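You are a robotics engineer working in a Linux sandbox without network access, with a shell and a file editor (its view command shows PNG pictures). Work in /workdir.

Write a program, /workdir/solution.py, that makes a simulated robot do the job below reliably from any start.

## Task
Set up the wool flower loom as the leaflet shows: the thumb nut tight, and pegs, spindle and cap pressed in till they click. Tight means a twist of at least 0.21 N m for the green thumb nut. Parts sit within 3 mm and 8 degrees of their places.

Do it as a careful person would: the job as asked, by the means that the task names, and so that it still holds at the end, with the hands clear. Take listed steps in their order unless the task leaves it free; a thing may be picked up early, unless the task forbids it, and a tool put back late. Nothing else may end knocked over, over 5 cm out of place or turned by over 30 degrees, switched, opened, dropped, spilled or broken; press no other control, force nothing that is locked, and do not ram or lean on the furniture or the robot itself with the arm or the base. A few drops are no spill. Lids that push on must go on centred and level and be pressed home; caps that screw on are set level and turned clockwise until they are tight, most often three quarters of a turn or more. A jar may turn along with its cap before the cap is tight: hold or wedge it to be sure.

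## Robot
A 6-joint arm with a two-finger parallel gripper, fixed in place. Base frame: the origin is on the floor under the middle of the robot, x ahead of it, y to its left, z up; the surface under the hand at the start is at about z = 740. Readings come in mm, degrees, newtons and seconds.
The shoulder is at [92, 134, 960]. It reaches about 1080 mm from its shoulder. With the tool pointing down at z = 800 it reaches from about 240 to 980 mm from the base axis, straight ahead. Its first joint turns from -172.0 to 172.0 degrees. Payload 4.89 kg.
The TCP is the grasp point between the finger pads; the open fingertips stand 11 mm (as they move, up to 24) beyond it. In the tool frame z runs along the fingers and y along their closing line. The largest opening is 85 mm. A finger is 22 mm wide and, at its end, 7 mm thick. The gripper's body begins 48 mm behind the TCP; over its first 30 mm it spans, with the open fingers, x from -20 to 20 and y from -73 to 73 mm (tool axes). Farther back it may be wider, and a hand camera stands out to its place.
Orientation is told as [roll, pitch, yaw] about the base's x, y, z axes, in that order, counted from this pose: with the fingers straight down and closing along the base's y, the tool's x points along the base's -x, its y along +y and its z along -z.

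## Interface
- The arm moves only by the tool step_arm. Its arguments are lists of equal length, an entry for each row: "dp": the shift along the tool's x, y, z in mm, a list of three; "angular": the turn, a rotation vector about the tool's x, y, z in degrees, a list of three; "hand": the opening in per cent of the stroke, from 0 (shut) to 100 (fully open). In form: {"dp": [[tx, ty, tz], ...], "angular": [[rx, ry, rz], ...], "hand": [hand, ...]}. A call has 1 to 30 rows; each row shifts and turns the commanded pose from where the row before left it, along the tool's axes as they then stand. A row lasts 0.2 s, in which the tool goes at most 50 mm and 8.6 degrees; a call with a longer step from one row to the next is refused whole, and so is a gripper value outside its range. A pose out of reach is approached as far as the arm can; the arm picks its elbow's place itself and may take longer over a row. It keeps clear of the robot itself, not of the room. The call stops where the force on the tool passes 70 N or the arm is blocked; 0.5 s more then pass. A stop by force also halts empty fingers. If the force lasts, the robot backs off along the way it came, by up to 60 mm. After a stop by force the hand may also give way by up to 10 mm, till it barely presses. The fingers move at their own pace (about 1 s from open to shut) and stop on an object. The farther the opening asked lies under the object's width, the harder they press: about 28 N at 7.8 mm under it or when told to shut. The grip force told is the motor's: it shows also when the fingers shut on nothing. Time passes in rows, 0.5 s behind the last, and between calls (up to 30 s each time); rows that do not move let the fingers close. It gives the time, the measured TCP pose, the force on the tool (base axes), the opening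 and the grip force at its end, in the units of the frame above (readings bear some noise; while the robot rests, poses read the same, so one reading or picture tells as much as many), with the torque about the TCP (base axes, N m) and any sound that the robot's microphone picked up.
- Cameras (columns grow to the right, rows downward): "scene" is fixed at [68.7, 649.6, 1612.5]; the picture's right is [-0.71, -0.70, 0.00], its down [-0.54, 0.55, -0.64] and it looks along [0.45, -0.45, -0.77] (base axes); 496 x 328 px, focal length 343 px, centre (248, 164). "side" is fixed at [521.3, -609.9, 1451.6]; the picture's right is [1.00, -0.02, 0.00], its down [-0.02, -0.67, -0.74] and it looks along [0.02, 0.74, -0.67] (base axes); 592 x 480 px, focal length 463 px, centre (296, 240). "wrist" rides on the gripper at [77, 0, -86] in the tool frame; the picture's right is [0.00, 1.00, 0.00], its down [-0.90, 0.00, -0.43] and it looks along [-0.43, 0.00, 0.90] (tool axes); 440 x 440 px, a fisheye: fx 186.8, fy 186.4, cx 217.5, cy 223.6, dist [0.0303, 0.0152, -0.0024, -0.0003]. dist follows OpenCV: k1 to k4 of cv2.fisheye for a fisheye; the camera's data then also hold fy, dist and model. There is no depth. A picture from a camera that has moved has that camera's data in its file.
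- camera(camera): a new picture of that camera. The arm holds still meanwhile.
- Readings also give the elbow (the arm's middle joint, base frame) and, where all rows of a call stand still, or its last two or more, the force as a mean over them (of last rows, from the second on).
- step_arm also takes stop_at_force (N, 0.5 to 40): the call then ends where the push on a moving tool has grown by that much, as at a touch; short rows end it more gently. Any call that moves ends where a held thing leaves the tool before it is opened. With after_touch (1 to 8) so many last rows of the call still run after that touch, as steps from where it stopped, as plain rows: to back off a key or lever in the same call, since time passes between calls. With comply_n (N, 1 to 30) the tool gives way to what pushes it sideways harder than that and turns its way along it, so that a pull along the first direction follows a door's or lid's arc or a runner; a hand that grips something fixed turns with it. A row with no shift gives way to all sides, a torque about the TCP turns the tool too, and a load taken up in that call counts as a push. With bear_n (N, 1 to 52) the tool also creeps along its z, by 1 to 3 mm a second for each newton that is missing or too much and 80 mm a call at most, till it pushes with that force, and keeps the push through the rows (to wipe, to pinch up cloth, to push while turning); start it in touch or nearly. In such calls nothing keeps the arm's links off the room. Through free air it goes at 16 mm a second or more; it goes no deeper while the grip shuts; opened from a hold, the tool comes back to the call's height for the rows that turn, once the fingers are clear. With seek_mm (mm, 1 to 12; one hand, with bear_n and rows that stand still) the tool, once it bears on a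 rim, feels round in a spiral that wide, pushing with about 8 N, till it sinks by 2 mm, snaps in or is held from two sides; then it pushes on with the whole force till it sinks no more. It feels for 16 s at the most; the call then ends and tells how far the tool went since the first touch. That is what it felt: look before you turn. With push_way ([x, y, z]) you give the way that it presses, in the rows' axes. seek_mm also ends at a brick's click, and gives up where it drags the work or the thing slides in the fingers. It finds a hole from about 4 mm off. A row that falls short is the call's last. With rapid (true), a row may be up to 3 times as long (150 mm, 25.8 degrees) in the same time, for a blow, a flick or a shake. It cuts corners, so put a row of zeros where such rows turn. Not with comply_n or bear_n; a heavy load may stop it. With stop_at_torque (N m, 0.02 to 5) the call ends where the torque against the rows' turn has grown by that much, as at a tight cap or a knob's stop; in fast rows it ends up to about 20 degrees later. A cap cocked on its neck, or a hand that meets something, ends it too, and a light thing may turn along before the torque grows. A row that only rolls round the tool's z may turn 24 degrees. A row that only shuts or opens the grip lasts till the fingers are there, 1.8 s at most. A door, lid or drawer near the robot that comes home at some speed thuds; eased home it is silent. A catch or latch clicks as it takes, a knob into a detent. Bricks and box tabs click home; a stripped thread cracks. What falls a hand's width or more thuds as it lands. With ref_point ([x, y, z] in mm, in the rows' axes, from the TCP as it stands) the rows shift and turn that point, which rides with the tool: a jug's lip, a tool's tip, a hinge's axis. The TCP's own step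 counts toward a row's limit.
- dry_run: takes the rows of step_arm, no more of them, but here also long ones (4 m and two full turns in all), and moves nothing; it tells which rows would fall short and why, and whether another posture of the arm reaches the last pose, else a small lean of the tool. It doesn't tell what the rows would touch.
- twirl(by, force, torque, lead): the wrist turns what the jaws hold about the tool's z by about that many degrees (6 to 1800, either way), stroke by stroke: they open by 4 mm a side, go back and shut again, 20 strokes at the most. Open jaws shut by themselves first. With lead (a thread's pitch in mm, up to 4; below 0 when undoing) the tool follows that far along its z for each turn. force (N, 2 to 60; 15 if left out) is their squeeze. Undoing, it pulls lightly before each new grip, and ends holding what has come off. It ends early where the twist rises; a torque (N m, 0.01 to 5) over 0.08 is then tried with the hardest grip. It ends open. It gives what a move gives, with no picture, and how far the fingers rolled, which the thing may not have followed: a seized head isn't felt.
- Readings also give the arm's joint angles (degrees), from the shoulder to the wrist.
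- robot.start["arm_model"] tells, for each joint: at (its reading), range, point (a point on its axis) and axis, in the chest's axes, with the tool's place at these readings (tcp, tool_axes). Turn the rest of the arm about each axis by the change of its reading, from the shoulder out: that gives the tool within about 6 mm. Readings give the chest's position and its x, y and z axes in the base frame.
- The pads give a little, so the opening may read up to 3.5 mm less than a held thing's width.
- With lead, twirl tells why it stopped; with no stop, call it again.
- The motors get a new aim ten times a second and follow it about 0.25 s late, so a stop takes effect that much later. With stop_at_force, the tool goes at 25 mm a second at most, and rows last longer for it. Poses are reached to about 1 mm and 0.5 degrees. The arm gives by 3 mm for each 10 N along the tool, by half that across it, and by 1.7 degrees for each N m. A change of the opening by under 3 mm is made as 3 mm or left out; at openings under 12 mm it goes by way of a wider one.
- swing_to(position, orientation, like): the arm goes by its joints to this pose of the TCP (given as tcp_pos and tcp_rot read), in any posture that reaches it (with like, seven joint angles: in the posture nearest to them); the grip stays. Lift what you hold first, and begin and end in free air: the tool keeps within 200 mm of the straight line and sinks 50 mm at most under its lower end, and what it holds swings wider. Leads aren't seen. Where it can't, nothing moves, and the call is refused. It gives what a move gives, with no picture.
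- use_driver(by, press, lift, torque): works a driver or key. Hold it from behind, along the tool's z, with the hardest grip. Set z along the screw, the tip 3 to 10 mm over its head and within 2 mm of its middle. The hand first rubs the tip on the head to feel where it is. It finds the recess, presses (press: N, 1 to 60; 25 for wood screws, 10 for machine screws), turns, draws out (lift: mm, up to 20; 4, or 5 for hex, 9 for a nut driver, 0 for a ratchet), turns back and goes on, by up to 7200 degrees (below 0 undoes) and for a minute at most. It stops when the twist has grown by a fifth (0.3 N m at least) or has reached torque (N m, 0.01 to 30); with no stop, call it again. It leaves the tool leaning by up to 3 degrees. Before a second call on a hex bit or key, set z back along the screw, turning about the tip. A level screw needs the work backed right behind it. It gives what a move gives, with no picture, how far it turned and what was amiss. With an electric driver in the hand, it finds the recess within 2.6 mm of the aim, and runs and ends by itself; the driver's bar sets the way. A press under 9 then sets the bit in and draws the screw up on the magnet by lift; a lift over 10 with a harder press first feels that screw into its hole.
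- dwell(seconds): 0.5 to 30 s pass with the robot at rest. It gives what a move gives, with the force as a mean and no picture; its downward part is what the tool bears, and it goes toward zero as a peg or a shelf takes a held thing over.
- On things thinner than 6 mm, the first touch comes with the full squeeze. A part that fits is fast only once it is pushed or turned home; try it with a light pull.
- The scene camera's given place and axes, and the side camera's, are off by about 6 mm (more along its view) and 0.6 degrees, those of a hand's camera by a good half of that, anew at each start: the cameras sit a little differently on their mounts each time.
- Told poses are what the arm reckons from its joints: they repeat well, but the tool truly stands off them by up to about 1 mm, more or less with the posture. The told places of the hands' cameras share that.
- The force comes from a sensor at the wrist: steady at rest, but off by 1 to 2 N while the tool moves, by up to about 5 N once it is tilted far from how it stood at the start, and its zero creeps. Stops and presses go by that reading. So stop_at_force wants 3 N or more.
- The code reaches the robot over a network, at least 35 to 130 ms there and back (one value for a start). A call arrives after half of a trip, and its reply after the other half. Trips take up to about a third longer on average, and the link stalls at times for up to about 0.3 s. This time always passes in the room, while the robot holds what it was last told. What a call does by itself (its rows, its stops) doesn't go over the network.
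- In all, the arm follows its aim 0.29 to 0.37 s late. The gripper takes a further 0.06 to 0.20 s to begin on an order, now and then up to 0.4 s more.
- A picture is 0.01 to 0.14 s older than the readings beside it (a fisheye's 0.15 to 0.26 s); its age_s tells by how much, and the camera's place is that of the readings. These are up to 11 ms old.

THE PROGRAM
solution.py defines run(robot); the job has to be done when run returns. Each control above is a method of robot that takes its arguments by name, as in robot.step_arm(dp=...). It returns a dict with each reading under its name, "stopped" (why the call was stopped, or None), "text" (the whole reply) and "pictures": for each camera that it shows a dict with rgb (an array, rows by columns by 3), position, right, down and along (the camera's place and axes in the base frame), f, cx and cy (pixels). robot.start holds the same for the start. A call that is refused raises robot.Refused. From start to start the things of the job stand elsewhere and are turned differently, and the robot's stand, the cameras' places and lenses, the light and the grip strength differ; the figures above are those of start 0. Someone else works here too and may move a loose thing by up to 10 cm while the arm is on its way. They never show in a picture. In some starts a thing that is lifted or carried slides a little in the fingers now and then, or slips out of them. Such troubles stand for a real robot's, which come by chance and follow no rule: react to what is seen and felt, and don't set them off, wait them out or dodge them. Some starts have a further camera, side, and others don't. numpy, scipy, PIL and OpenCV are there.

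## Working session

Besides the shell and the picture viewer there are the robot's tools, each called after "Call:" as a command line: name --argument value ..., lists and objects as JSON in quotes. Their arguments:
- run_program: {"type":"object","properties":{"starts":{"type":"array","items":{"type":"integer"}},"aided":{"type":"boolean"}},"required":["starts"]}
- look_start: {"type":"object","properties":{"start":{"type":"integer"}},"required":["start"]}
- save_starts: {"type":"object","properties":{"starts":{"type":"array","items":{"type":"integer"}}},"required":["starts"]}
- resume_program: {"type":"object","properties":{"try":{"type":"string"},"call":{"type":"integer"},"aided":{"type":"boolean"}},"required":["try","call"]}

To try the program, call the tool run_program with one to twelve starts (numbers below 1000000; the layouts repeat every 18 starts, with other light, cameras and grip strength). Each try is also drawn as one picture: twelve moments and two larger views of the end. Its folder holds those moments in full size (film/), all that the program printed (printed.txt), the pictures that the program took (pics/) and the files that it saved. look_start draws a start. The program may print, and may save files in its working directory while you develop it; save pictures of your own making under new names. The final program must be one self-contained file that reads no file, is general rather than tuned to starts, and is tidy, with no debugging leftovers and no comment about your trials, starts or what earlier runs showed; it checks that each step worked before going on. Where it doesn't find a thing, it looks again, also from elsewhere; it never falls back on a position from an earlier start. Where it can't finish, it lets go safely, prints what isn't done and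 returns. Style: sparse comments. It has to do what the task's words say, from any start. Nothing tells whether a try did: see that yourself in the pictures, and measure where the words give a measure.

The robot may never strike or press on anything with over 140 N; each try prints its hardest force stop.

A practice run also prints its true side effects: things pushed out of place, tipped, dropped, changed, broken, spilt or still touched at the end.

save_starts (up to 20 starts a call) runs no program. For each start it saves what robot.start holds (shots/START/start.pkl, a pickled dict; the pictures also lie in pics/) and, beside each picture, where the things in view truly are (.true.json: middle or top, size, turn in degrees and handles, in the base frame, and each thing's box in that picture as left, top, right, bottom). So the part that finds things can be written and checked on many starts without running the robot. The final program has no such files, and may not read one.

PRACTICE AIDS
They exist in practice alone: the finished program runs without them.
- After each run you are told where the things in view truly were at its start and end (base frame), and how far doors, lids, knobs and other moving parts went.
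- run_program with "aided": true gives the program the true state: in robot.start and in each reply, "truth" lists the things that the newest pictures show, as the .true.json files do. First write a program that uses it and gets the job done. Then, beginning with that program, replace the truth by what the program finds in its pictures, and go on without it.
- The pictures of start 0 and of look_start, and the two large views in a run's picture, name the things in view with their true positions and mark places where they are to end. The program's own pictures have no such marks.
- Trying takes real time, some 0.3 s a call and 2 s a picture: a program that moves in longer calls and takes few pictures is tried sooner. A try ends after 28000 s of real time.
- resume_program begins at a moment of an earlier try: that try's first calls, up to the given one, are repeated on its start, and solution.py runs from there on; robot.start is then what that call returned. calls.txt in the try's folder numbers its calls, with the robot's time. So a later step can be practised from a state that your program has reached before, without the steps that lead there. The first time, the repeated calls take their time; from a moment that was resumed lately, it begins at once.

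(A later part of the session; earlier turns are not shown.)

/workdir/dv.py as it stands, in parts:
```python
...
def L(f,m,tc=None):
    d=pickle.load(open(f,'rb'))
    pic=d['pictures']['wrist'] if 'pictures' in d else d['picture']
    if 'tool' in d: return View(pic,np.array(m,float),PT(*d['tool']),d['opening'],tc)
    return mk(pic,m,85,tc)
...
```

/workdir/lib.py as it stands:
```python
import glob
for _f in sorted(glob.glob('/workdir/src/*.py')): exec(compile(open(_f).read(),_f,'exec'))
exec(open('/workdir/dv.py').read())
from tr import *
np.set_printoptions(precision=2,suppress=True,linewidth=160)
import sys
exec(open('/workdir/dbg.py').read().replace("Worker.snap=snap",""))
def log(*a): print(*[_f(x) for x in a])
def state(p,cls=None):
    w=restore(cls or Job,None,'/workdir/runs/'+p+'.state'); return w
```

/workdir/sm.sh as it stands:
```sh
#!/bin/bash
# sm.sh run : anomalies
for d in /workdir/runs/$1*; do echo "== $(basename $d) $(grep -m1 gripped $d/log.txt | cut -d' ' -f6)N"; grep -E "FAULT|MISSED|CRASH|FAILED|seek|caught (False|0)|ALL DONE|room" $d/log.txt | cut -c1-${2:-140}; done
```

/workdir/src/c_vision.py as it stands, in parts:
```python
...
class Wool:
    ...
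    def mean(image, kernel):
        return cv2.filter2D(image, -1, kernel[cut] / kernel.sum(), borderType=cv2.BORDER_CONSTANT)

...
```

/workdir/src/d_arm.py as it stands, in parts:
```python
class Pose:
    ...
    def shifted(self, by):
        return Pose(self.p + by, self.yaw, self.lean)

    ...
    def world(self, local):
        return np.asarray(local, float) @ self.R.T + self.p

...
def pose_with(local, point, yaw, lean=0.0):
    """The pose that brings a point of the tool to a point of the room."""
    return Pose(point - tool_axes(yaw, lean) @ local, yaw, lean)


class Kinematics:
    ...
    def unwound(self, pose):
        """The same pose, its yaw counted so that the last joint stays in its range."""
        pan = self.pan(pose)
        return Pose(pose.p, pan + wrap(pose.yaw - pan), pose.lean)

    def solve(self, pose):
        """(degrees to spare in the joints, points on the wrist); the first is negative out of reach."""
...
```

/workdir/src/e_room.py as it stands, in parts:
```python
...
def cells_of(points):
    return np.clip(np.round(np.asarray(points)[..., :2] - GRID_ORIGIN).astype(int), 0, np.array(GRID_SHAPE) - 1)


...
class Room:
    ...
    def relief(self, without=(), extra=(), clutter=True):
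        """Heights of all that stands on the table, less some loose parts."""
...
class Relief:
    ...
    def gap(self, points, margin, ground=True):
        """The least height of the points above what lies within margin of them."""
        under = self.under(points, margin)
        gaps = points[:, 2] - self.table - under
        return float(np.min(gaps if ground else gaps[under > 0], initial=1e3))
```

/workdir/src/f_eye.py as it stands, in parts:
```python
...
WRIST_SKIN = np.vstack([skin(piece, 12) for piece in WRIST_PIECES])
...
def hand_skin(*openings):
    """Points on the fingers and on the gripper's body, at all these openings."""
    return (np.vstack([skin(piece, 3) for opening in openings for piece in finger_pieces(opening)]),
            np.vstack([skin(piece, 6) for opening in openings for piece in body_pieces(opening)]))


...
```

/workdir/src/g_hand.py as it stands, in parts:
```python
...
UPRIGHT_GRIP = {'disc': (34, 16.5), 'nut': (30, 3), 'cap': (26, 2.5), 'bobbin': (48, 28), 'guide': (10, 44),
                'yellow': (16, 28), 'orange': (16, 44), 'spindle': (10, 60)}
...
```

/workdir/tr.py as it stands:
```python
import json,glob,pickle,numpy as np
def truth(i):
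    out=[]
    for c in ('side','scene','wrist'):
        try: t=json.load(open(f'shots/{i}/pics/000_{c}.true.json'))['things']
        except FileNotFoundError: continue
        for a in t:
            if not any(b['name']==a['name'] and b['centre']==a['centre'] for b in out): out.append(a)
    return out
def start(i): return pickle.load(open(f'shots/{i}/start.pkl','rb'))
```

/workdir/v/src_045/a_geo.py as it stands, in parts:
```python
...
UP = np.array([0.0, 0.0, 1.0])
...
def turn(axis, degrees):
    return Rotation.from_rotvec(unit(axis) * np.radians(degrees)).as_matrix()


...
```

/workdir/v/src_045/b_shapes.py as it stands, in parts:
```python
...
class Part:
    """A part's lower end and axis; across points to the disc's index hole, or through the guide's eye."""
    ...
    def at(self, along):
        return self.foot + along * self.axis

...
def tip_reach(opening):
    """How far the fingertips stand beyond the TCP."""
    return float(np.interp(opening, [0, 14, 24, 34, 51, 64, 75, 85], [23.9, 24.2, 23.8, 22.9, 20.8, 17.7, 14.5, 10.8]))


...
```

Call:
run_program --starts '[152,170,188,159,160,161,162,163,164,165,166,167]'

```text
start 152: the program ran to its end; ended at 1218 s after 493 calls; force stops 0; side effects: none; picture: runs/048_start152/film.png
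truly, at the start (base frame, mm): white petal disc middle [470.0, 353.0, 755.0], turned 64.0 degrees; orange wool bobbin middle [654.0, 373.0, 770.0], turned 58.0 degrees; blue yarn guide middle [712.0, -131.0, 782.0], turned -86.0 degrees; green thumb nut middle [739.0, 435.0, 748.0], turned 142.0 degrees; orange loom peg middle [785.0, -98.0, 747.0], turned -14.0 degrees; orange loom peg middle [540.0, -33.0, 747.0], turned -42.0 degrees; orange loom peg middle [536.0, -241.0, 747.0], turned 139.0 degrees; orange loom peg middle [756.0, 153.0, 747.0], turned 153.0 degrees; yellow loom peg middle [582.0, -226.0, 747.0], turned -67.0 degrees; yellow loom peg middle [525.0, -140.0, 747.0], turned -54.0 degrees; yellow loom peg middle [533.0, 167.0, 747.0], turned -168.0 degrees; yellow loom peg middle [805.0, -29.0, 747.0], turned -1.0 degrees; wooden spindle middle [784.0, 67.0, 750.0], turned -87.0 degrees; red spindle cap middle [672.0, -330.0, 750.0], turned -105.0 degrees
truly, at the end (base frame, mm): white petal disc middle [655.0, 255.0, 777.0], turned -90.0 degrees; orange wool bobbin middle [680.0, 96.0, 797.0], turned 29.0 degrees; blue yarn guide middle [610.0, 145.0, 782.0], turned -90.0 degrees; green thumb nut middle [655.0, 255.0, 800.0], turned 117.0 degrees; orange loom peg middle [713.0, 255.0, 793.0], turned -29.0 degrees; orange loom peg middle [655.0, 197.0, 793.0], turned -13.0 degrees; orange loom peg middle [597.0, 255.0, 793.0], turned 147.0 degrees; orange loom peg middle [655.0, 313.0, 793.0], turned 54.0 degrees; yellow loom peg middle [622.0, 222.0, 785.0], turned -77.0 degrees; yellow loom peg middle [622.0, 289.0, 785.0], turned 119.0 degrees; yellow loom peg middle [689.0, 222.0, 785.0], turned -30.0 degrees; yellow loom peg middle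 [689.0, 289.0, 785.0], turned 69.0 degrees; wooden spindle middle [680.0, 95.0, 794.0], turned 39.0 degrees; red spindle cap middle [680.0, 95.0, 839.0], turned -81.0 degrees; peg block middle [667.0, -93.0, 750.0], turned -86.0 degrees; leaflet middle [968.0, 228.0, 873.0], turned -97.0 degrees

start 170: the program ran to its end; ended at 1206 s after 491 calls; force stops 0; side effects: none; picture: runs/048_start170/film.png
truly, at the start (base frame, mm): white petal disc middle [470.0, 353.0, 755.0], turned 64.0 degrees; orange wool bobbin middle [654.0, 373.0, 770.0], turned 58.0 degrees; blue yarn guide middle [712.0, -131.0, 782.0], turned -86.0 degrees; green thumb nut middle [739.0, 435.0, 748.0], turned 142.0 degrees; orange loom peg middle [785.0, -98.0, 747.0], turned -14.0 degrees; orange loom peg middle [540.0, -33.0, 747.0], turned -42.0 degrees; orange loom peg middle [536.0, -241.0, 747.0], turned 139.0 degrees; orange loom peg middle [756.0, 153.0, 747.0], turned 153.0 degrees; yellow loom peg middle [582.0, -226.0, 747.0], turned -67.0 degrees; yellow loom peg middle [525.0, -140.0, 747.0], turned -54.0 degrees; yellow loom peg middle [533.0, 167.0, 747.0], turned -168.0 degrees; yellow loom peg middle [805.0, -29.0, 747.0], turned -1.0 degrees; wooden spindle middle [784.0, 67.0, 750.0], turned -87.0 degrees; red spindle cap middle [672.0, -330.0, 750.0], turned -105.0 degrees; peg block middle [667.0, -93.0, 750.0], turned -86.0 degrees
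truly, at the end (base frame, mm): white petal disc middle [655.0, 255.0, 777.0], turned -90.0 degrees; orange wool bobbin middle [680.0, 95.0, 797.0], turned 33.0 degrees; blue yarn guide middle [610.0, 145.0, 782.0], turned -90.0 degrees; green thumb nut middle [655.0, 255.0, 800.0], turned 121.0 degrees; orange loom peg middle [656.0, 197.0, 793.0], turned -75.0 degrees; orange loom peg middle [597.0, 255.0, 793.0], turned 174.0 degrees; orange loom peg middle [713.0, 256.0, 793.0], turned 54.0 degrees; orange loom peg middle [655.0, 313.0, 793.0], turned 54.0 degrees; yellow loom peg middle [622.0, 288.0, 785.0], turned 137.0 degrees; yellow loom peg middle [622.0, 222.0, 785.0], turned -100.0 degrees; yellow loom peg middle [689.0, 222.0, 785.0], turned -31.0 degrees; yellow loom peg middle [688.0, 289.0, 785.0], turned -15.0 degrees; wooden spindle middle [680.0, 95.0, 794.0], turned 36.0 degrees; red spindle cap middle [680.0, 95.0, 839.0], turned -72.0 degrees; peg block middle [667.0, -93.0, 750.0], turned -86.0 degrees; leaflet middle [968.0, 228.0, 873.0], turned -97.0 degrees

start 188: the program ran to its end; ended at 1385 s after 555 calls; force stops 0; side effects: none; picture: runs/048_start188/film.png
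truly, at the start (base frame, mm): white petal disc middle [470.0, 353.0, 755.0], turned 64.0 degrees; orange wool bobbin middle [654.0, 373.0, 770.0], turned 58.0 degrees; blue yarn guide middle [712.0, -131.0, 782.0], turned -86.0 degrees; green thumb nut middle [739.0, 435.0, 748.0], turned 142.0 degrees; orange loom peg middle [785.0, -98.0, 747.0], turned -14.0 degrees; orange loom peg middle [540.0, -33.0, 747.0], turned -42.0 degrees; orange loom peg middle [536.0, -241.0, 747.0], turned 139.0 degrees; orange loom peg middle [756.0, 153.0, 747.0], turned 153.0 degrees; yellow loom peg middle [582.0, -226.0, 747.0], turned -67.0 degrees; yellow loom peg middle [525.0, -140.0, 747.0], turned -54.0 degrees; yellow loom peg middle [533.0, 167.0, 747.0], turned -168.0 degrees; yellow loom peg middle [805.0, -29.0, 747.0], turned -1.0 degrees; wooden spindle middle [784.0, 67.0, 750.0], turned -87.0 degrees; red spindle cap middle [672.0, -330.0, 750.0], turned -105.0 degrees
truly, at the end (base frame, mm): white petal disc middle [655.0, 255.0, 777.0], turned -90.0 degrees; orange wool bobbin middle [680.0, 95.0, 797.0], turned 30.0 degrees; blue yarn guide middle [610.0, 145.0, 782.0], turned -90.0 degrees; green thumb nut middle [655.0, 255.0, 800.0], turned 120.0 degrees; orange loom peg middle [713.0, 255.0, 793.0], turned -7.0 degrees; orange loom peg middle [655.0, 313.0, 793.0], turned 79.0 degrees; orange loom peg middle [655.0, 197.0, 793.0], turned -75.0 degrees; orange loom peg middle [598.0, 255.0, 793.0], turned 142.0 degrees; yellow loom peg middle [622.0, 288.0, 785.0], turned 157.0 degrees; yellow loom peg middle [622.0, 222.0, 785.0], turned -102.0 degrees; yellow loom peg middle [689.0, 222.0, 785.0], turned -14.0 degrees; yellow loom peg middle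 [688.0, 289.0, 785.0], turned -16.0 degrees; wooden spindle middle [680.0, 95.0, 794.0], turned 39.0 degrees; red spindle cap middle [680.0, 95.0, 839.0], turned -72.0 degrees; peg block middle [667.0, -93.0, 750.0], turned -86.0 degrees; leaflet middle [968.0, 228.0, 873.0], turned -97.0 degrees

start 159: the program ran to its end; ended at 1260 s after 513 calls; force stops 0; side effects: none; picture: runs/048_start159/film.png
truly, at the start (base frame, mm): white petal disc middle [665.0, 481.0, 755.0], turned 38.0 degrees; orange wool bobbin middle [563.0, 721.0, 770.0], turned 127.0 degrees; blue yarn guide middle [637.0, -60.0, 782.0], turned -90.0 degrees; green thumb nut middle [451.0, 299.0, 748.0], turned -102.0 degrees; orange loom peg middle [668.0, -5.0, 747.0], turned -96.0 degrees; orange loom peg middle [670.0, -150.0, 747.0], turned 54.0 degrees; orange loom peg middle [702.0, -48.0, 747.0], turned -52.0 degrees; orange loom peg middle [707.0, -90.0, 747.0], turned -2.0 degrees; yellow loom peg middle [477.0, -111.0, 747.0], turned -46.0 degrees; yellow loom peg middle [631.0, -118.0, 747.0], turned 42.0 degrees; yellow loom peg middle [731.0, 91.0, 747.0], turned 46.0 degrees; yellow loom peg middle [559.0, 87.0, 747.0], turned -93.0 degrees; wooden spindle middle [718.0, 32.0, 750.0], turned -144.0 degrees; red spindle cap middle [611.0, -179.0, 750.0], turned 177.0 degrees; peg block middle [595.0, -18.0, 750.0], turned -90.0 degrees
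truly, at the end (base frame, mm): white petal disc middle [605.0, 305.0, 777.0], turned -90.0 degrees; orange wool bobbin middle [629.0, 145.0, 797.0], turned 88.0 degrees; blue yarn guide middle [560.0, 195.0, 782.0], turned -89.0 degrees; green thumb nut middle [605.0, 305.0, 800.0], turned -125.0 degrees; orange loom peg middle [605.0, 247.0, 793.0], turned -87.0 degrees; orange loom peg middle [605.0, 363.0, 793.0], turned 56.0 degrees; orange loom peg middle [547.0, 305.0, 793.0], turned 147.0 degrees; orange loom peg middle [663.0, 306.0, 793.0], turned 49.0 degrees; yellow loom peg middle [572.0, 272.0, 785.0], turned -106.0 degrees; yellow loom peg middle [638.0, 272.0, 785.0], turned -32.0 degrees; yellow loom peg middle [638.0, 339.0, 785.0], turned 24.0 degrees; yellow loom peg middle [571.0, 338.0, 785.0], turned 148.0 degrees; wooden spindle middle [630.0, 145.0, 794.0], turned 116.0 degrees; red spindle cap middle [630.0, 145.0, 839.0], turned -145.0 degrees; peg block middle [595.0, -18.0, 750.0], turned -90.0 degrees; leaflet middle [887.0, 224.0, 873.0], turned -89.0 degrees

start 160: the program ran to its end; ended at 1227 s after 475 calls; force stops 0; side effects: none; picture: runs/048_start160/film.png
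truly, at the start (base frame, mm): white petal disc middle [701.0, 616.0, 755.0], turned 164.0 degrees; orange wool bobbin middle [558.0, 626.0, 770.0], turned -159.0 degrees; blue yarn guide middle [682.0, 31.0, 782.0], turned -82.0 degrees; green thumb nut middle [552.0, 479.0, 748.0], turned -131.0 degrees; orange loom peg middle [558.0, -32.0, 747.0], turned 139.0 degrees; orange loom peg middle [539.0, 223.0, 747.0], turned 33.0 degrees; orange loom peg middle [673.0, -48.0, 747.0], turned -148.0 degrees; orange loom peg middle [556.0, 41.0, 747.0], turned -174.0 degrees; yellow loom peg middle [763.0, 436.0, 747.0], turned 152.0 degrees; yellow loom peg middle [564.0, 198.0, 747.0], turned -151.0 degrees; yellow loom peg middle [677.0, -104.0, 747.0], turned 61.0 degrees; yellow loom peg middle [785.0, 258.0, 747.0], turned 86.0 degrees; wooden spindle middle [765.0, 379.0, 750.0], turned -165.0 degrees; red spindle cap middle [742.0, 120.0, 750.0], turned 158.0 degrees; peg block middle [635.0, 67.0, 750.0], turned -82.0 degrees
truly, at the end (base frame, mm): white petal disc middle [655.0, 405.0, 777.0], turned -91.0 degrees; orange wool bobbin middle [679.0, 245.0, 797.0], turned 173.0 degrees; blue yarn guide middle [610.0, 295.0, 782.0], turned -90.0 degrees; green thumb nut middle [655.0, 405.0, 800.0], turned -142.0 degrees; orange loom peg middle [713.0, 405.0, 793.0], turned -13.0 degrees; orange loom peg middle [597.0, 406.0, 793.0], turned 138.0 degrees; orange loom peg middle [655.0, 347.0, 793.0], turned -120.0 degrees; orange loom peg middle [656.0, 463.0, 793.0], turned 91.0 degrees; yellow loom peg middle [688.0, 372.0, 785.0], turned -8.0 degrees; yellow loom peg middle [622.0, 372.0, 785.0], turned -83.0 degrees; yellow loom peg middle [689.0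, 438.0, 785.0], turned 92.0 degrees; yellow loom peg middle [622.0, 439.0, 785.0], turned 100.0 degrees; wooden spindle middle [680.0, 245.0, 794.0], turned 34.0 degrees; red spindle cap middle [680.0, 245.0, 839.0], turned 150.0 degrees; peg block middle [635.0, 67.0, 750.0], turned -82.0 degrees; leaflet middle [949.0, 286.0, 873.0], turned -94.0 degrees

start 161: the program ran to its end; ended at 1227 s after 499 calls; force stops 0; side effects: none; picture: runs/048_start161/film.png
truly, at the start (base frame, mm): white petal disc middle [540.0, 477.0, 755.0], turned -145.0 degrees; orange wool bobbin middle [716.0, 742.0, 770.0], turned 11.0 degrees; blue yarn guide middle [737.0, -10.0, 782.0], turned -90.0 degrees; green thumb nut middle [691.0, 490.0, 748.0], turned 170.0 degrees; orange loom peg middle [739.0, 133.0, 747.0], turned 10.0 degrees; orange loom peg middle [708.0, -188.0, 747.0], turned 89.0 degrees; orange loom peg middle [601.0, 232.0, 747.0], turned 178.0 degrees; orange loom peg middle [575.0, -32.0, 747.0], turned -121.0 degrees; yellow loom peg middle [811.0, 23.0, 747.0], turned -88.0 degrees; yellow loom peg middle [771.0, -35.0, 747.0], turned 37.0 degrees; yellow loom peg middle [579.0, 149.0, 747.0], turned -87.0 degrees; yellow loom peg middle [804.0, 131.0, 747.0], turned -97.0 degrees; wooden spindle middle [601.0, -109.0, 750.0], turned 88.0 degrees; red spindle cap middle [827.0, -167.0, 750.0], turned -95.0 degrees; peg block middle [695.0, 32.0, 750.0], turned -90.0 degrees
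truly, at the end (base frame, mm): white petal disc middle [705.0, 355.0, 777.0], turned -90.0 degrees; orange wool bobbin middle [729.0, 195.0, 797.0], turned -16.0 degrees; blue yarn guide middle [736.0, -11.0, 782.0], turned -90.0 degrees; green thumb nut middle [705.0, 355.0, 800.0], turned 129.0 degrees; orange loom peg middle [705.0, 297.0, 793.0], turned -53.0 degrees; orange loom peg middle [763.0, 355.0, 793.0], turned -51.0 degrees; orange loom peg middle [705.0, 414.0, 793.0], turned 88.0 degrees; orange loom peg middle [647.0, 355.0, 793.0], turned 167.0 degrees; yellow loom peg middle [672.0, 389.0, 785.0], turned 101.0 degrees; yellow loom peg middle [672.0, 322.0, 785.0], turned -56.0 degrees; yellow loom peg middle [738.0, 389.0, 785.0], turned 88.0 degrees; yellow loom peg middle [738.0, 322.0, 785.0], turned -70.0 degrees; wooden spindle middle [730.0, 195.0, 794.0], turned 82.0 degrees; red spindle cap middle [873.0, 25.0, 750.0], turned -25.0 degrees; peg block middle [694.0, 32.0, 750.0], turned -90.0 degrees; leaflet middle [959.0, 258.0, 873.0], turned -92.0 degrees
13 the cap there is no room for the fingers at the cap

start 162: the program ran to its end; ended at 1284 s after 527 calls; force stops 0; side effects: none; picture: runs/048_start162/film.png
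truly, at the start (base frame, mm): white petal disc middle [456.0, 354.0, 755.0], turned 20.0 degrees; orange wool bobbin middle [471.0, 615.0, 770.0], turned 29.0 degrees; blue yarn guide middle [637.0, -110.0, 782.0], turned -90.0 degrees; green thumb nut middle [655.0, 496.0, 748.0], turned -70.0 degrees; orange loom peg middle [465.0, 19.0, 747.0], turned 75.0 degrees; orange loom peg middle [506.0, 92.0, 747.0], turned -101.0 degrees; orange loom peg middle [637.0, -232.0, 747.0], turned -141.0 degrees; orange loom peg middle [524.0, 38.0, 747.0], turned -132.0 degrees; yellow loom peg middle [712.0, 110.0, 747.0], turned 47.0 degrees; yellow loom peg middle [558.0, 38.0, 747.0], turned -130.0 degrees; yellow loom peg middle [688.0, -160.0, 747.0], turned -36.0 degrees; yellow loom peg middle [560.0, -265.0, 747.0], turned -167.0 degrees; wooden spindle middle [524.0, -204.0, 750.0], turned -121.0 degrees; red spindle cap middle [715.0, 4.0, 750.0], turned -5.0 degrees; peg block middle [595.0, -68.0, 750.0], turned -90.0 degrees
truly, at the end (base frame, mm): white petal disc middle [605.0, 255.0, 777.0], turned -90.0 degrees; orange wool bobbin middle [629.0, 95.0, 797.0], turned -15.0 degrees; blue yarn guide middle [560.0, 145.0, 782.0], turned -90.0 degrees; green thumb nut middle [605.0, 255.0, 800.0], turned -101.0 degrees; orange loom peg middle [605.0, 313.0, 793.0], turned -10.0 degrees; orange loom peg middle [547.0, 255.0, 793.0], turned -179.0 degrees; orange loom peg middle [663.0, 256.0, 793.0], turned -35.0 degrees; orange loom peg middle [606.0, 197.0, 793.0], turned 106.0 degrees; yellow loom peg middle [639.0, 222.0, 785.0], turned -27.0 degrees; yellow loom peg middle [638.0, 289.0, 785.0], turned 68.0 degrees; yellow loom peg middle [572.0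, 222.0, 785.0], turned -100.0 degrees; yellow loom peg middle [572.0, 288.0, 785.0], turned 103.0 degrees; wooden spindle middle [630.0, 95.0, 794.0], turned 20.0 degrees; red spindle cap middle [630.0, 95.0, 839.0], turned -97.0 degrees; peg block middle [595.0, -68.0, 750.0], turned -90.0 degrees; leaflet middle [915.0, 312.0, 873.0], turned -78.0 degrees

start 163: the program ran to its end; ended at 1227 s after 498 calls; force stops 0; side effects: none; picture: runs/048_start163/film.png
truly, at the start (base frame, mm): white petal disc middle [423.0, 600.0, 755.0], turned -15.0 degrees; orange wool bobbin middle [620.0, 825.0, 770.0], turned -70.0 degrees; blue yarn guide middle [622.0, 25.0, 782.0], turned -93.0 degrees; green thumb nut middle [801.0, 700.0, 748.0], turned -24.0 degrees; orange loom peg middle [600.0, -69.0, 747.0], turned 128.0 degrees; orange loom peg middle [747.0, 159.0, 747.0], turned 161.0 degrees; orange loom peg middle [752.0, 369.0, 747.0], turned 171.0 degrees; orange loom peg middle [745.0, 204.0, 747.0], turned -29.0 degrees; yellow loom peg middle [497.0, -17.0, 747.0], turned -53.0 degrees; yellow loom peg middle [530.0, 170.0, 747.0], turned 70.0 degrees; yellow loom peg middle [550.0, 315.0, 747.0], turned -130.0 degrees; yellow loom peg middle [535.0, 207.0, 747.0], turned -61.0 degrees; wooden spindle middle [589.0, -169.0, 750.0], turned -98.0 degrees; red spindle cap middle [775.0, 37.0, 750.0], turned -3.0 degrees; peg block middle [582.0, 69.0, 750.0], turned -93.0 degrees
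truly, at the end (base frame, mm): white petal disc middle [655.0, 405.0, 777.0], turned -90.0 degrees; orange wool bobbin middle [679.0, 245.0, 797.0], turned -101.0 degrees; blue yarn guide middle [610.0, 295.0, 782.0], turned -90.0 degrees; green thumb nut middle [655.0, 405.0, 800.0], turned -62.0 degrees; orange loom peg middle [655.0, 347.0, 793.0], turned -54.0 degrees; orange loom peg middle [655.0, 463.0, 793.0], turned 92.0 degrees; orange loom peg middle [713.0, 406.0, 793.0], turned -53.0 degrees; orange loom peg middle [597.0, 405.0, 793.0], turned 171.0 degrees; yellow loom peg middle [622.0, 372.0, 785.0], turned -83.0 degrees; yellow loom peg middle [621.0, 438.0, 785.0], turned 102.0 degrees; yellow loom peg middle [688.0, 372.0, 785.0], turned -48.0 degrees; yellow loom peg middle [688.0, 439.0, 785.0], turned 135.0 degrees; wooden spindle middle [680.0, 245.0, 794.0], turned 56.0 degrees; red spindle cap middle [680.0, 245.0, 839.0], turned -6.0 degrees; peg block middle [582.0, 69.0, 750.0], turned -93.0 degrees; leaflet middle [960.0, 394.0, 873.0], turned -93.0 degrees

start 164: the program ran to its end; ended at 1218 s after 475 calls; force stops 0; side effects: none; picture: runs/048_start164/film.png
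truly, at the start (base frame, mm): white petal disc middle [641.0, 531.0, 755.0], turned -150.0 degrees; orange wool bobbin middle [821.0, 504.0, 770.0], turned -94.0 degrees; blue yarn guide middle [737.0, -10.0, 782.0], turned -90.0 degrees; green thumb nut middle [528.0, 399.0, 748.0], turned 163.0 degrees; orange loom peg middle [879.0, -22.0, 747.0], turned -47.0 degrees; orange loom peg middle [575.0, 270.0, 747.0], turned -153.0 degrees; orange loom peg middle [624.0, 134.0, 747.0], turned -125.0 degrees; orange loom peg middle [581.0, -98.0, 747.0], turned -127.0 degrees; yellow loom peg middle [774.0, 30.0, 747.0], turned -17.0 degrees; yellow loom peg middle [581.0, 181.0, 747.0], turned -152.0 degrees; yellow loom peg middle [559.0, 121.0, 747.0], turned -151.0 degrees; yellow loom peg middle [783.0, 69.0, 747.0], turned 99.0 degrees; wooden spindle middle [845.0, -56.0, 750.0], turned -45.0 degrees; red spindle cap middle [809.0, -135.0, 750.0], turned 42.0 degrees
truly, at the end (base frame, mm): white petal disc middle [705.0, 355.0, 777.0], turned -90.0 degrees; orange wool bobbin middle [730.0, 195.0, 797.0], turned -110.0 degrees; blue yarn guide middle [660.0, 245.0, 782.0], turned -90.0 degrees; green thumb nut middle [705.0, 355.0, 800.0], turned 129.0 degrees; orange loom peg middle [763.0, 355.0, 793.0], turned -38.0 degrees; orange loom peg middle [705.0, 414.0, 793.0], turned 111.0 degrees; orange loom peg middle [705.0, 297.0, 793.0], turned -53.0 degrees; orange loom peg middle [647.0, 356.0, 793.0], turned 148.0 degrees; yellow loom peg middle [738.0, 388.0, 785.0], turned 108.0 degrees; yellow loom peg middle [672.0, 389.0, 785.0], turned 101.0 degrees; yellow loom peg middle [672.0, 322.0, 785.0], turned -55.0 degrees; yellow loom peg middle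 [738.0, 322.0, 785.0], turned -55.0 degrees; wooden spindle middle [730.0, 195.0, 794.0], turned 76.0 degrees; red spindle cap middle [730.0, 195.0, 839.0], turned 51.0 degrees; peg block middle [695.0, 32.0, 750.0], turned -90.0 degrees; leaflet middle [1026.0, 269.0, 873.0], turned -107.0 degrees

start 165: the program ran to its end; ended at 1288 s after 497 calls; force stops 0; side effects: none; picture: runs/048_start165/film.png
truly, at the start (base frame, mm): white petal disc middle [680.0, 561.0, 755.0], turned -173.0 degrees; orange wool bobbin middle [655.0, 738.0, 770.0], turned -140.0 degrees; blue yarn guide middle [637.0, -10.0, 782.0], turned -90.0 degrees; green thumb nut middle [456.0, 657.0, 748.0], turned -123.0 degrees; orange loom peg middle [621.0, -178.0, 747.0], turned 122.0 degrees; orange loom peg middle [465.0, 358.0, 747.0], turned -147.0 degrees; orange loom peg middle [662.0, -60.0, 747.0], turned -54.0 degrees; orange loom peg middle [714.0, -2.0, 747.0], turned 40.0 degrees; yellow loom peg middle [460.0, 154.0, 747.0], turned 105.0 degrees; yellow loom peg middle [482.0, 8.0, 747.0], turned 43.0 degrees; yellow loom peg middle [698.0, 294.0, 747.0], turned -17.0 degrees; yellow loom peg middle [700.0, -81.0, 747.0], turned 57.0 degrees; wooden spindle middle [469.0, 272.0, 750.0], turned 89.0 degrees; red spindle cap middle [418.0, -65.0, 750.0], turned 95.0 degrees; peg block middle [595.0, 32.0, 750.0], turned -90.0 degrees
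truly, at the end (base frame, mm): white petal disc middle [605.0, 355.0, 777.0], turned -90.0 degrees; orange wool bobbin middle [630.0, 195.0, 797.0], turned -170.0 degrees; blue yarn guide middle [560.0, 245.0, 782.0], turned -90.0 degrees; green thumb nut middle [605.0, 355.0, 800.0], turned -158.0 degrees; orange loom peg middle [606.0, 297.0, 793.0], turned -71.0 degrees; orange loom peg middle [663.0, 356.0, 793.0], turned -44.0 degrees; orange loom peg middle [547.0, 355.0, 793.0], turned 148.0 degrees; orange loom peg middle [605.0, 413.0, 793.0], turned 86.0 degrees; yellow loom peg middle [572.0, 388.0, 785.0], turned 119.0 degrees; yellow loom peg middle [572.0, 322.0, 785.0], turned -80.0 degrees; yellow loom peg middle [639.0, 322.0, 785.0], turned 20.0 degrees; yellow loom peg middle [638.0, 389.0, 785.0], turned 64.0 degrees; wooden spindle middle [630.0, 195.0, 794.0], turned 118.0 degrees; red spindle cap middle [630.0, 195.0, 839.0], turned -103.0 degrees; peg block middle [595.0, 32.0, 750.0], turned -90.0 degrees; leaflet middle [925.0, 287.0, 873.0], turned -82.0 degrees

start 166: the program ran to its end; ended at 1235 s after 491 calls; force stops 0; side effects: none; picture: runs/048_start166/film.png
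truly, at the start (base frame, mm): white petal disc middle [614.0, 579.0, 755.0], turned 3.0 degrees; orange wool bobbin middle [840.0, 542.0, 770.0], turned -59.0 degrees; blue yarn guide middle [737.0, -10.0, 782.0], turned -90.0 degrees; green thumb nut middle [845.0, 459.0, 748.0], turned -49.0 degrees; orange loom peg middle [641.0, 143.0, 747.0], turned 180.0 degrees; orange loom peg middle [580.0, 132.0, 747.0], turned -148.0 degrees; orange loom peg middle [620.0, -111.0, 747.0], turned 139.0 degrees; orange loom peg middle [801.0, 223.0, 747.0], turned 9.0 degrees; yellow loom peg middle [784.0, -97.0, 747.0], turned 140.0 degrees; yellow loom peg middle [585.0, 46.0, 747.0], turned 179.0 degrees; yellow loom peg middle [581.0, 327.0, 747.0], turned 69.0 degrees; yellow loom peg middle [810.0, 57.0, 747.0], turned -103.0 degrees; wooden spindle middle [557.0, 222.0, 750.0], turned -101.0 degrees; red spindle cap middle [701.0, -226.0, 750.0], turned -38.0 degrees; peg block middle [695.0, 32.0, 750.0], turned -90.0 degrees
truly, at the end (base frame, mm): white petal disc middle [705.0, 355.0, 777.0], turned -90.0 degrees; orange wool bobbin middle [730.0, 195.0, 797.0], turned -77.0 degrees; blue yarn guide middle [660.0, 245.0, 782.0], turned -90.0 degrees; green thumb nut middle [705.0, 355.0, 800.0], turned -10.0 degrees; orange loom peg middle [763.0, 354.0, 793.0], turned -9.0 degrees; orange loom peg middle [705.0, 413.0, 793.0], turned -110.0 degrees; orange loom peg middle [647.0, 355.0, 793.0], turned 136.0 degrees; orange loom peg middle [705.0, 297.0, 793.0], turned -81.0 degrees; yellow loom peg middle [738.0, 388.0, 785.0], turned 109.0 degrees; yellow loom peg middle [672.0, 322.0, 785.0], turned -106.0 degrees; yellow loom peg middle [738.0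, 321.0, 785.0], turned -47.0 degrees; yellow loom peg middle [672.0, 388.0, 785.0], turned 107.0 degrees; wooden spindle middle [730.0, 195.0, 794.0], turned -63.0 degrees; red spindle cap middle [730.0, 195.0, 839.0], turned -23.0 degrees; peg block middle [695.0, 32.0, 750.0], turned -90.0 degrees; leaflet middle [1019.0, 229.0, 873.0], turned -78.0 degrees

start 167: the program ran to its end; ended at 1228 s after 481 calls; force stops 0; side effects: none; picture: runs/048_start167/film.png
truly, at the start (base frame, mm): white petal disc middle [802.0, 575.0, 755.0], turned 59.0 degrees; orange wool bobbin middle [506.0, 691.0, 770.0], turned 73.0 degrees; blue yarn guide middle [687.0, -60.0, 782.0], turned -90.0 degrees; green thumb nut middle [489.0, 415.0, 748.0], turned 140.0 degrees; orange loom peg middle [749.0, 276.0, 747.0], turned 92.0 degrees; orange loom peg middle [567.0, -114.0, 747.0], turned -16.0 degrees; orange loom peg middle [773.0, 138.0, 747.0], turned 112.0 degrees; orange loom peg middle [697.0, -117.0, 747.0], turned -72.0 degrees; yellow loom peg middle [716.0, 9.0, 747.0], turned -167.0 degrees; yellow loom peg middle [558.0, -71.0, 747.0], turned 153.0 degrees; yellow loom peg middle [582.0, -238.0, 747.0], turned 172.0 degrees; yellow loom peg middle [770.0, 15.0, 747.0], turned -51.0 degrees; wooden spindle middle [538.0, 134.0, 750.0], turned 118.0 degrees; red spindle cap middle [684.0, -166.0, 750.0], turned -167.0 degrees
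truly, at the end (base frame, mm): white petal disc middle [655.0, 305.0, 777.0], turned -90.0 degrees; orange wool bobbin middle [680.0, 146.0, 797.0], turned 31.0 degrees; blue yarn guide middle [610.0, 195.0, 782.0], turned -90.0 degrees; green thumb nut middle [655.0, 305.0, 800.0], turned 108.0 degrees; orange loom peg middle [655.0, 247.0, 793.0], turned -30.0 degrees; orange loom peg middle [713.0, 306.0, 793.0], turned -35.0 degrees; orange loom peg middle [597.0, 305.0, 793.0], turned 165.0 degrees; orange loom peg middle [654.0, 363.0, 793.0], turned 62.0 degrees; yellow loom peg middle [622.0, 272.0, 785.0], turned -103.0 degrees; yellow loom peg middle [688.0, 339.0, 785.0], turned 88.0 degrees; yellow loom peg middle [688.0, 272.0, 785.0], turned -50.0 degrees; yellow loom peg middle [621.0, 338.0, 785.0], turned 52.0 degrees; wooden spindle middle [680.0, 145.0, 794.0], turned 21.0 degrees; red spindle cap middle [680.0, 145.0, 839.0], turned -140.0 degrees; peg block middle [645.0, -18.0, 750.0], turned -90.0 degrees; leaflet middle [951.0, 243.0, 873.0], turned -91.0 degrees
```

```bash
cd /workdir; ./sm.sh 048 130 | grep -v -E "sweep room|swept room"; awk '/===== 13/{f=1} f' runs/048_start161/log.txt | head -60 | cut -c1-220
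```

```text
== 048_start152 22.7N
[302] neighbour room ('bobbin', [654.11, 373.05, 740.4], [0.0, 0.0, 1.0], 0.0) True
[493] ALL DONE cpu 37.0
== 048_start159 21.6N
[91] neighbour room ('orange', [651.94, -127.96, 745.74], [0.636, -0.77, 0.05], 39.6) True
[462] MISSED the cap has been moved
[513] ALL DONE cpu 39.32
== 048_start160 25.5N
[50] seek [-0.05, 0.85, 46.53] [-0.6, -0.9, -42.4] stopped in row 3: it sank and bears agai 
[475] ALL DONE cpu 35.1
== 048_start161 26.0N
[425] FAULT the arm was stopped on its way: stopped in row 13: the held thing left the tool; the commanded pose is now the measure
[436] FAULT there is no room for the fingers at the cap 
[446] FAULT there is no room for the fingers at the cap 
[456] FAULT there is no room for the fingers at the cap 
[466] FAULT there is no room for the fingers at the cap 
[476] FAULT there is no room for the fingers at the cap 
[486] FAULT there is no room for the fingers at the cap 
[498] FAULT there is no room for the fingers at the cap 
[498] FAILED there is no room for the fingers at the cap
== 048_start162 25.0N
[41] FAULT the arm was stopped on its way: stopped in row 5: the held thing left the tool; the commanded pose is now the measured 
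[246] MISSED the orange has been moved
[324] FAULT the arm was stopped on its way: stopped in row 11: the held thing left the tool; the commanded pose is now the measure
[453] seek [-1.0, 0.13, 9.89] [0.6, 0.4, -8.2] stopped in row 3: it sank and bears agai 
[527] ALL DONE cpu 49.96
== 048_start163 27.6N
[440] seek [0.2, 0.88, 71.59] [-1.5, -0.6, -14.7] stopped in row 3: it sank and bears agai 
[447] MISSED the cap has been moved
[498] ALL DONE cpu 37.62
== 048_start164 37.5N
[475] ALL DONE cpu 35.51
== 048_start165 37.8N
[99] FAULT the arm was stopped on its way: stopped in row 6: the held thing left the tool; the commanded pose is now the measured 
[497] ALL DONE cpu 39.72
== 048_start166 41.4N
[381] seek [2.42, 4.73, 1.63] [-2.5, -4.3, -3.1]  
[382] FAULT the spindle has given way in the fingers 
[491] ALL DONE cpu 40.51
== 048_start167 21.5N
[481] ALL DONE cpu 36.66
== 048_start170 39.1N
[293] neighbour room ('bobbin', [653.34, 374.45, 739.6], [0.0, 0.0, 1.0], 0.0) True
[491] ALL DONE cpu 35.2
== 048_start188 29.9N
[41] FAULT the arm was stopped on its way: stopped in row 7: the held thing left the tool; the commanded pose is now the measured 
[52] FAULT the disc was lost in lifting 
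[122] FAULT the arm was stopped on its way: stopped in row 27: the held thing left the tool; the commanded pose is now the measure
[357] neighbour room ('bobbin', [653.58, 372.63, 740.1], [0.0, 0.0, 1.0], 0.0) True
[555] ALL DONE cpu 48.7
[414] ===== 13 the cap
[416] snap 54 look
[416] found cap 0.95 [827.78, -166.95] 0.99 740.1
[416] fetch ('cap', [827.78, -166.95, 740.1], [0.0, 0.0, 1.0], 0.0) True None (-11.4, 0.0, 42, 26)
[418] snap 55 descend
[418] still cap [0.5, 0.0] 0.75
[423] gripped cap 26 25.6 25.3 [0.52, 0.15, 0.08]
[425] FAULT the arm was stopped on its way: stopped in row 13: the held thing left the tool; the commanded pose is now the measured one 
[430] snap 56 look
[432] snap 57 look
[434] snap 58 look
[436] snap 59 look
[436] poses [(0.873, [0.16, -0.56, 0.81]), (0.871, [-0.73, -0.64, 0.25]), (0.929, [-0.21, -0.02, 0.98]), (0.904, [0.16, -0.35, 0.92]), (0.873, [0.62, -0.68, -0.39]), (0.873, [0.73, 0.54, -0.42])]
[436] inspected ('cap', [875.29, 25.22, 741.19], [-0.211, -0.019, 0.977], 78.6) 0.93 [875.66, 24.57, 744.1]
[436] fetch ('cap', [875.29, 25.22, 742.69], [-0.211, -0.019, 0.977], 78.6) False None None
[436] not found yellow 0.0 [873.18, 25.03, 740.1] 65
[436] not found orange 0.0 [873.18, 25.03, 740.1] 65
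[436] not found spindle 0.0 [873.18, 25.03, 740.1] 65
[436] not found nut 0.0 [873.18, 25.03, 740.1] 65
[436] not found cap 0.0 [873.18, 25.03, 740.1] 65
[436] FAULT there is no room for the fingers at the cap 
[440] snap 60 look
[442] snap 61 look
[444] snap 62 look
[446] snap 63 look
[446] poses [(0.863, [-0.72, -0.58, 0.38]), (0.853, [-0.1, -0.93, 0.35]), (0.931, [-0.02, -0.11, 0.99]), (0.856, [0.14, -0.87, -0.46]), (0.864, [0.71, 0.54, -0.46]), (0.862, [0.7, 0.54, -0.47])]
[446] inspected ('cap', [873.99, 26.05, 740.9], [-0.017, -0.11, 0.994], -131.7) 0.93 [873.49, 24.86, 744.1]
[446] fetch ('cap', [873.82, 24.95, 740.1], [0.0, 0.0, 1.0], -131.7) False None None
[446] not found yellow 0.0 [873.82, 24.95, 740.1] 65
[446] not found orange 0.0 [873.82, 24.95, 740.1] 65
[446] not found spindle 0.0 [873.82, 24.95, 740.1] 65
[446] not found nut 0.0 [873.82, 24.95, 740.1] 65
[446] not found cap 0.0 [873.82, 24.95, 740.1] 65
[446] FAULT there is no room for the fingers at the cap 
[450] snap 64 look
[452] snap 65 look
[454] snap 66 look
[456] snap 67 look
[456] poses [(0.856, [-0.08, -0.92, 0.37]), (0.868, [-0.74, -0.55, 0.39]), (0.935, [-0.01, -0.12, 0.99]), (0.855, [0.5, -0.69, -0.52]), (0.931, [0.02, -0.15, 0.99]), (0.864, [0.69, 0.55, -0.47])]
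[456] inspected ('cap', [874.08, 25.94, 741.11], [-0.013, -0.119, 0.993], -122.9) 0.94 [873.71, 24.65, 744.1]
[456] fetch ('cap', [873.95, 24.75, 740.1], [0.0, 0.0, 1.0], -122.9) False None None
[456] not found yellow 0.0 [873.95, 24.75, 740.1] 65
[456] not found orange 0.0 [873.95, 24.75, 740.1] 65
[456] not found spindle 0.0 [873.95, 24.75, 740.1] 65
[456] not found nut 0.0 [873.95, 24.75, 740.1] 65
[456] not found cap 0.0 [873.95, 24.75, 740.1] 65
[456] FAULT there is no room for the fingers at the cap 
[460] snap 68 look
[462] snap 69 look
[464] snap 70 look
[466] snap 71 look
[466] poses [(0.869, [-0.73, -0.56, 0.39]), (0.933, [-0.0, -0.13, 0.99]), (0.863, [-0.65, -0.71, 0.27]), (0.932, [0.0, -0.14, 0.99]), (0.86, [0.58, -0.63, -0.52]), (0.863, [0.69, 0.55, -0.47])]
[466] inspected ('cap', [873.94, 26.14, 740.91], [-0.001, -0.133, 0.991], 151.3) 0.93 [873.67, 24.56, 744.1]
[466] fetch ('cap', [873.93, 24.81, 740.1], [0.0, 0.0, 1.0], 151.3) False None None
[466] not found yellow 0.0 [873.93, 24.81, 740.1] 65
[466] not found orange 0.0 [873.93, 24.81, 740.1] 65
[466] not found spindle 0.0 [873.93, 24.81, 740.1] 65
[466] not found nut 0.0 [873.93, 24.81, 740.1] 65
[466] not found cap 0.0 [873.93, 24.81, 740.1] 65
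[466] FAULT there is no room for the fingers at the cap 
```

View /workdir/runs/048_start161/film.png

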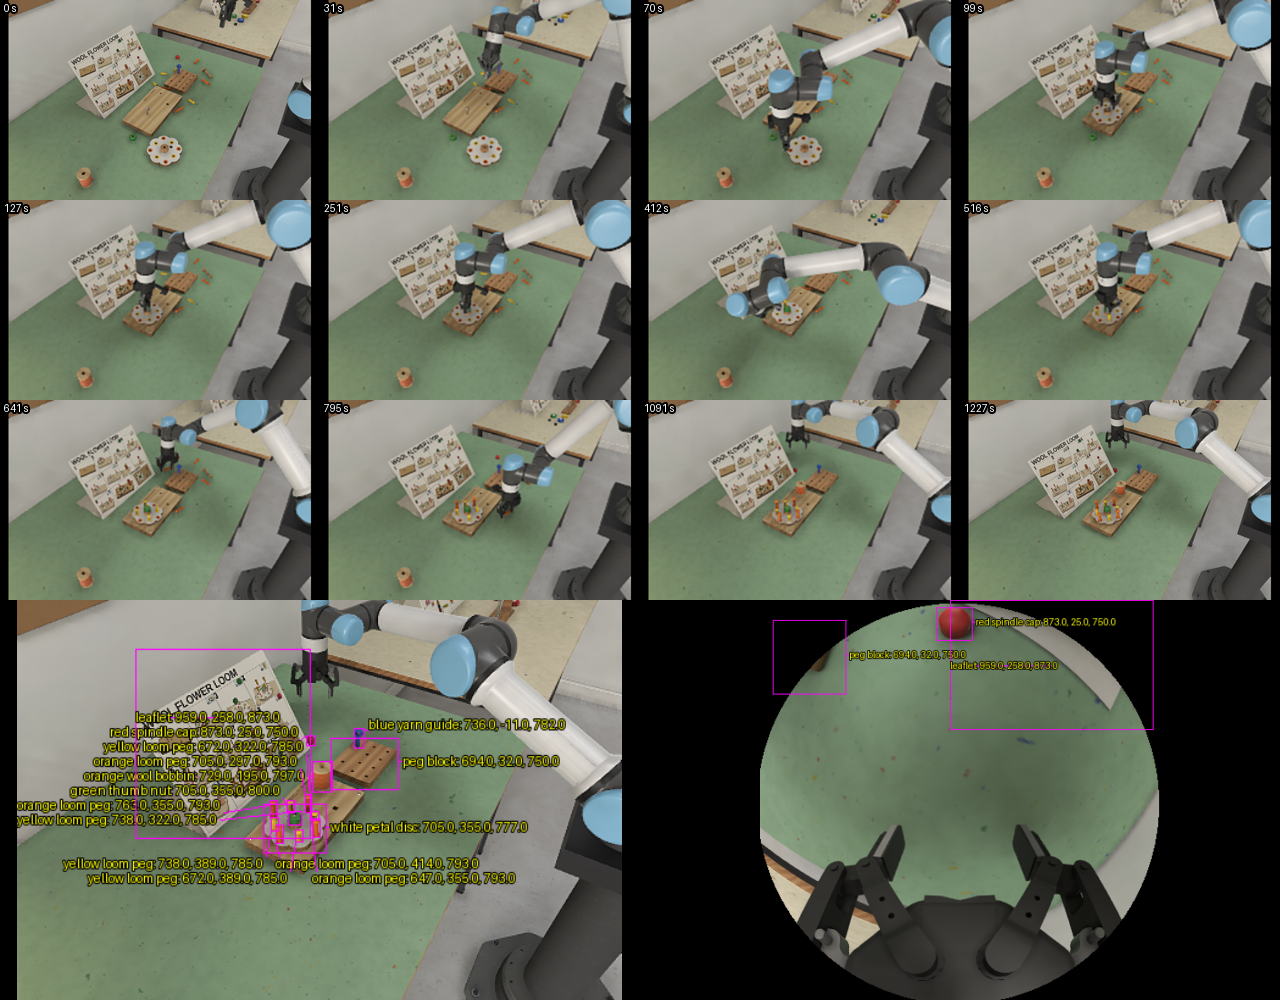

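```bash
cd /workdir && cat > t11.py <<'EOF'
from lib import *
w=state('048_start161/fail'); room=w.room
print(room.leaflet, w.failed)
part=Part('cap',[873.9,24.8,room.table]); rel=room.relief([part])
width,height=UPRIGHT_GRIP['cap']
rows=[]
for lean in range(-56,41,8):
    tips = part.at(height + 7 + 11 * np.sin(np.radians(abs(lean))) - 7 * (1 - np.cos(np.radians(lean))))
    for yaw in range(-180,180,15):
        p=w.arm.kin.unwound(pose_with([0, 0, tip_reach(width) - 7], tips, yaw, lean))
        sp,wr=w.arm.kin.solve(p); sp=min(sp,w.arm.kin.solve(p.shifted(90*UP))[0])
        f,b=hand_skin(30.0)
        row=[sp,rel.gap(p.world(f),2,False),rel.gap(p.world(b),4),rel.gap(p.world(WRIST_SKIN),8),rel.gap(wr,50)]
        ok=[row[0]>0,row[1]>1,row[2]>3,row[3]>6,row[4]>60]
        if sum(ok)>=4: print(lean,yaw,np.round(row),all(ok))
g=rel.grown[0]; c=cells_of(part.foot)
print(g[c[0]-60:c[0]+61:6,c[1]-60:c[1]+61:6].astype(int))
EOF
python3 t11.py | cut -c1-150 | tail -70
```

```text
[867.5 260.  740.1  -2. ] ()
-56 -135 [ 18. -46.  17.  20.  91.] False
-56 -120 [ 13. -39.  17.  24. 144.] False
-56 -105 [ 13. -14.  17.  24. 160.] False
-56 -90 [  18. 1000.   17.   24.  160.] True
-48 -135 [ 25. -47.  22.  39. 127.] False
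-48 -120 [ 21. -41.  22.  40. 153.] False
-48 -105 [ 20. -15.  22.  40. 188.] False
-48 -90 [ 24. -71.  22.  40. 188.] False
-48 -75 [ 11. -99.  22.  40. 188.] False
-40 -135 [ 33. -48.  21.  55. 158.] False
-40 -120 [ 29. -43.  26.  55. 178.] False
-40 -105 [ 28. -17.  26.  35. 200.] False
-40 -90 [ 31. -73.  26.  35. 213.] False
-40 -75 [  18. -101.   26.   55.  213.] False
-32 -120 [ 37. -46.  21.  26. 143.] False
-32 -105 [ 36. -18.  31.  22. 159.] False
-32 -90 [ 38. -76.  31.  17. 232.] False
-32 -75 [  24. -104.   31.   47.  234.] False
-24 -105 [ 44. -20.  34.  10. 173.] False
-24 -90 [ 39. -78.  34.  10. 184.] False
24 60 [ 45. -48.  18.  40. 161.] False
24 75 [ 44. -20.  34.  40. 173.] False
24 90 [ 39. -78.  34.  10. 184.] False
32 45 [ 40. -50.  18.  34. 128.] False
32 60 [ 37. -46.  21.  46. 143.] False
32 75 [ 36. -18.  31.  46. 159.] False
32 90 [ 38. -76.  31.  46. 232.] False
32 105 [  24. -104.   31.   46.  234.] False
40 45 [ 33. -48.  21.   8. 158.] False
40 60 [ 29. -43.  26.  28. 178.] False
40 75 [ 28. -17.  26.  28. 200.] False
40 90 [ 31. -73.  26.  28. 213.] False
40 105 [  18. -101.   26.   28.  213.] False
[[  0   0   0   0   0   0   0   0   0   0   0   0   0   0   0   0   0   0   0   0   0]
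 [  0   0   0   0   0   0   0   0   0   0   0   0   0   0   0   0   0   0   0   0   0]
 [  0   0   0   0   0   0   0   0   0   0   0   0   0   0   0   0   0   0   0   0   0]
 [  0   0   0   0   0   0   0   0   0   0   0   0   0   0   0   0   0   0   0   0   0]
 [  0   0   0   0   0   0   0   0   0   0   0   0   0   0   0   0   0   0   0   0   0]
 [  0   0   0   0   0   0   0   0   0   0   0   0   0   0   0   0   0   0   0   0   0]
 [  0   0   0   0   0   0   0   0   0   0   0   0   0   0   0   0   0   0   0   0   0]
 [  0   0   0   0   0   0   0   0   0   0   0   0   0  30  30  30  30  30  30  30  30]
 [  0   0   0   0   0   0   0   0   0   0   0   0   0  30  30  30  30  30  30  30  30]
 [  0   0   0   0   0   0   0   0   0   0   0   0   0  30  30  30  30  30  30  30  30]
 [  0   0   0   0   0   0   0   0   0   0   0   0   0  60  60  60  60  60  60  60  60]
 [  0   0   0   0   0   0   0   0   0   0   0   0   0  60  60  60  60  60  60  60  60]
 [  0   0   0   0   0   0   0   0   0   0   0   0   0  90  90  90  90  90  90  90  90]
 [  0   0   0   0   0   0   0   0   0   0   0   0   0  90  90  90  90  90  90  90  90]
 [  0   0   0   0   0   0   0   0   0   0   0   0   0  90  90  90  90  90  90  90  90]
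 [  0   0   0   0   0   0   0   0   0   0   0   0   0 120 120 120 120 120 120 120 120]
 [  0   0   0   0   0   0   0   0   0   0   0   0   0 120 120 120 120 120 120 120 120]
 [  0   0   0   0   0   0   0   0   0   0   0   0   0 150 150 150 150 150 150 150 150]
 [  0   0   0   0   0   0   0   0   0   0   0   0   0 150 150 150 150 150 150 150 150]
 [  0   0   0   0   0   0   0   0   0   0   0   0   0 150 150 150 150 150 150 150 150]
 [  0   0   0   0   0   0   0   0   0   0   0   0   0 180 180 180 180 180 180 180 180]]
```

```bash
cd /workdir && ls runs/048_start161 | grep -v pkl | tr '\n' ' '; cat > t11.py <<'EOF'
from lib import *
true={0:(915,312,-78),1:(960,394,-93),2:(1026,269,-107),3:(925,287,-82),4:(1019,229,-78),5:(951,243,-91),6:(980,269,-86),7:(965,393,-83),8:(968,228,-97),9:(896,313,-100),10:(1054,139,-102),11:(955,325,-77),12:(971,175,-85),13:(932,109,-102),14:(951,209,-81),15:(887,224,-89),16:(949,286,-94),17:(959,258,-92)}
E=[]
for d in sorted(glob.glob('runs/04[0158]*')):
    run=d[5:]; n=int(run.split('start')[1])
    w=state(run+'/s0'); L=w.room.leaflet; x,y,a=true[n%18]; a+=90
    R=turn(UP,a); e=(L[:3]-[x,y,0])@R
    E.append([n%18,e[0],e[1],L[3]-a])
E=np.array(sorted(E)); print(E.mean(0),E.std(0),E.min(0),E.max(0))
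print(E[np.argsort(-np.abs(E[:,2]))[:8]])
EOF
python3 t11.py; grep -n -A12 '"leaflet' shots/0/*scene*.true.json | head -40
```

```text
calls.txt fail.state film film.png log.txt pics printed.txt replies.txt s0.state s1.state s10.state s11.state s12.state s2.state s3.state s4.state s5.state s6.state s7.state s8.state s9.state solution.py [  8.19 -93.83   0.19  -0.81] [5.34 0.94 1.89 0.67] [  0.   -95.27  -3.96  -2.  ] [ 17.   -91.51   3.77   0.  ]
[[  3.   -93.97  -3.96   0.  ]
 [  3.   -93.97  -3.96   0.  ]
 [  2.   -93.7    3.77  -1.  ]
 [  1.   -92.82   3.65  -1.  ]
 [  1.   -92.82   3.65  -1.  ]
 [  7.   -95.27   3.64  -1.  ]
 [ 12.   -93.58   3.17  -1.  ]
 [  5.   -93.56   2.87  -1.  ]]grep: shots/0/*scene*.true.json: No such file or directory
```

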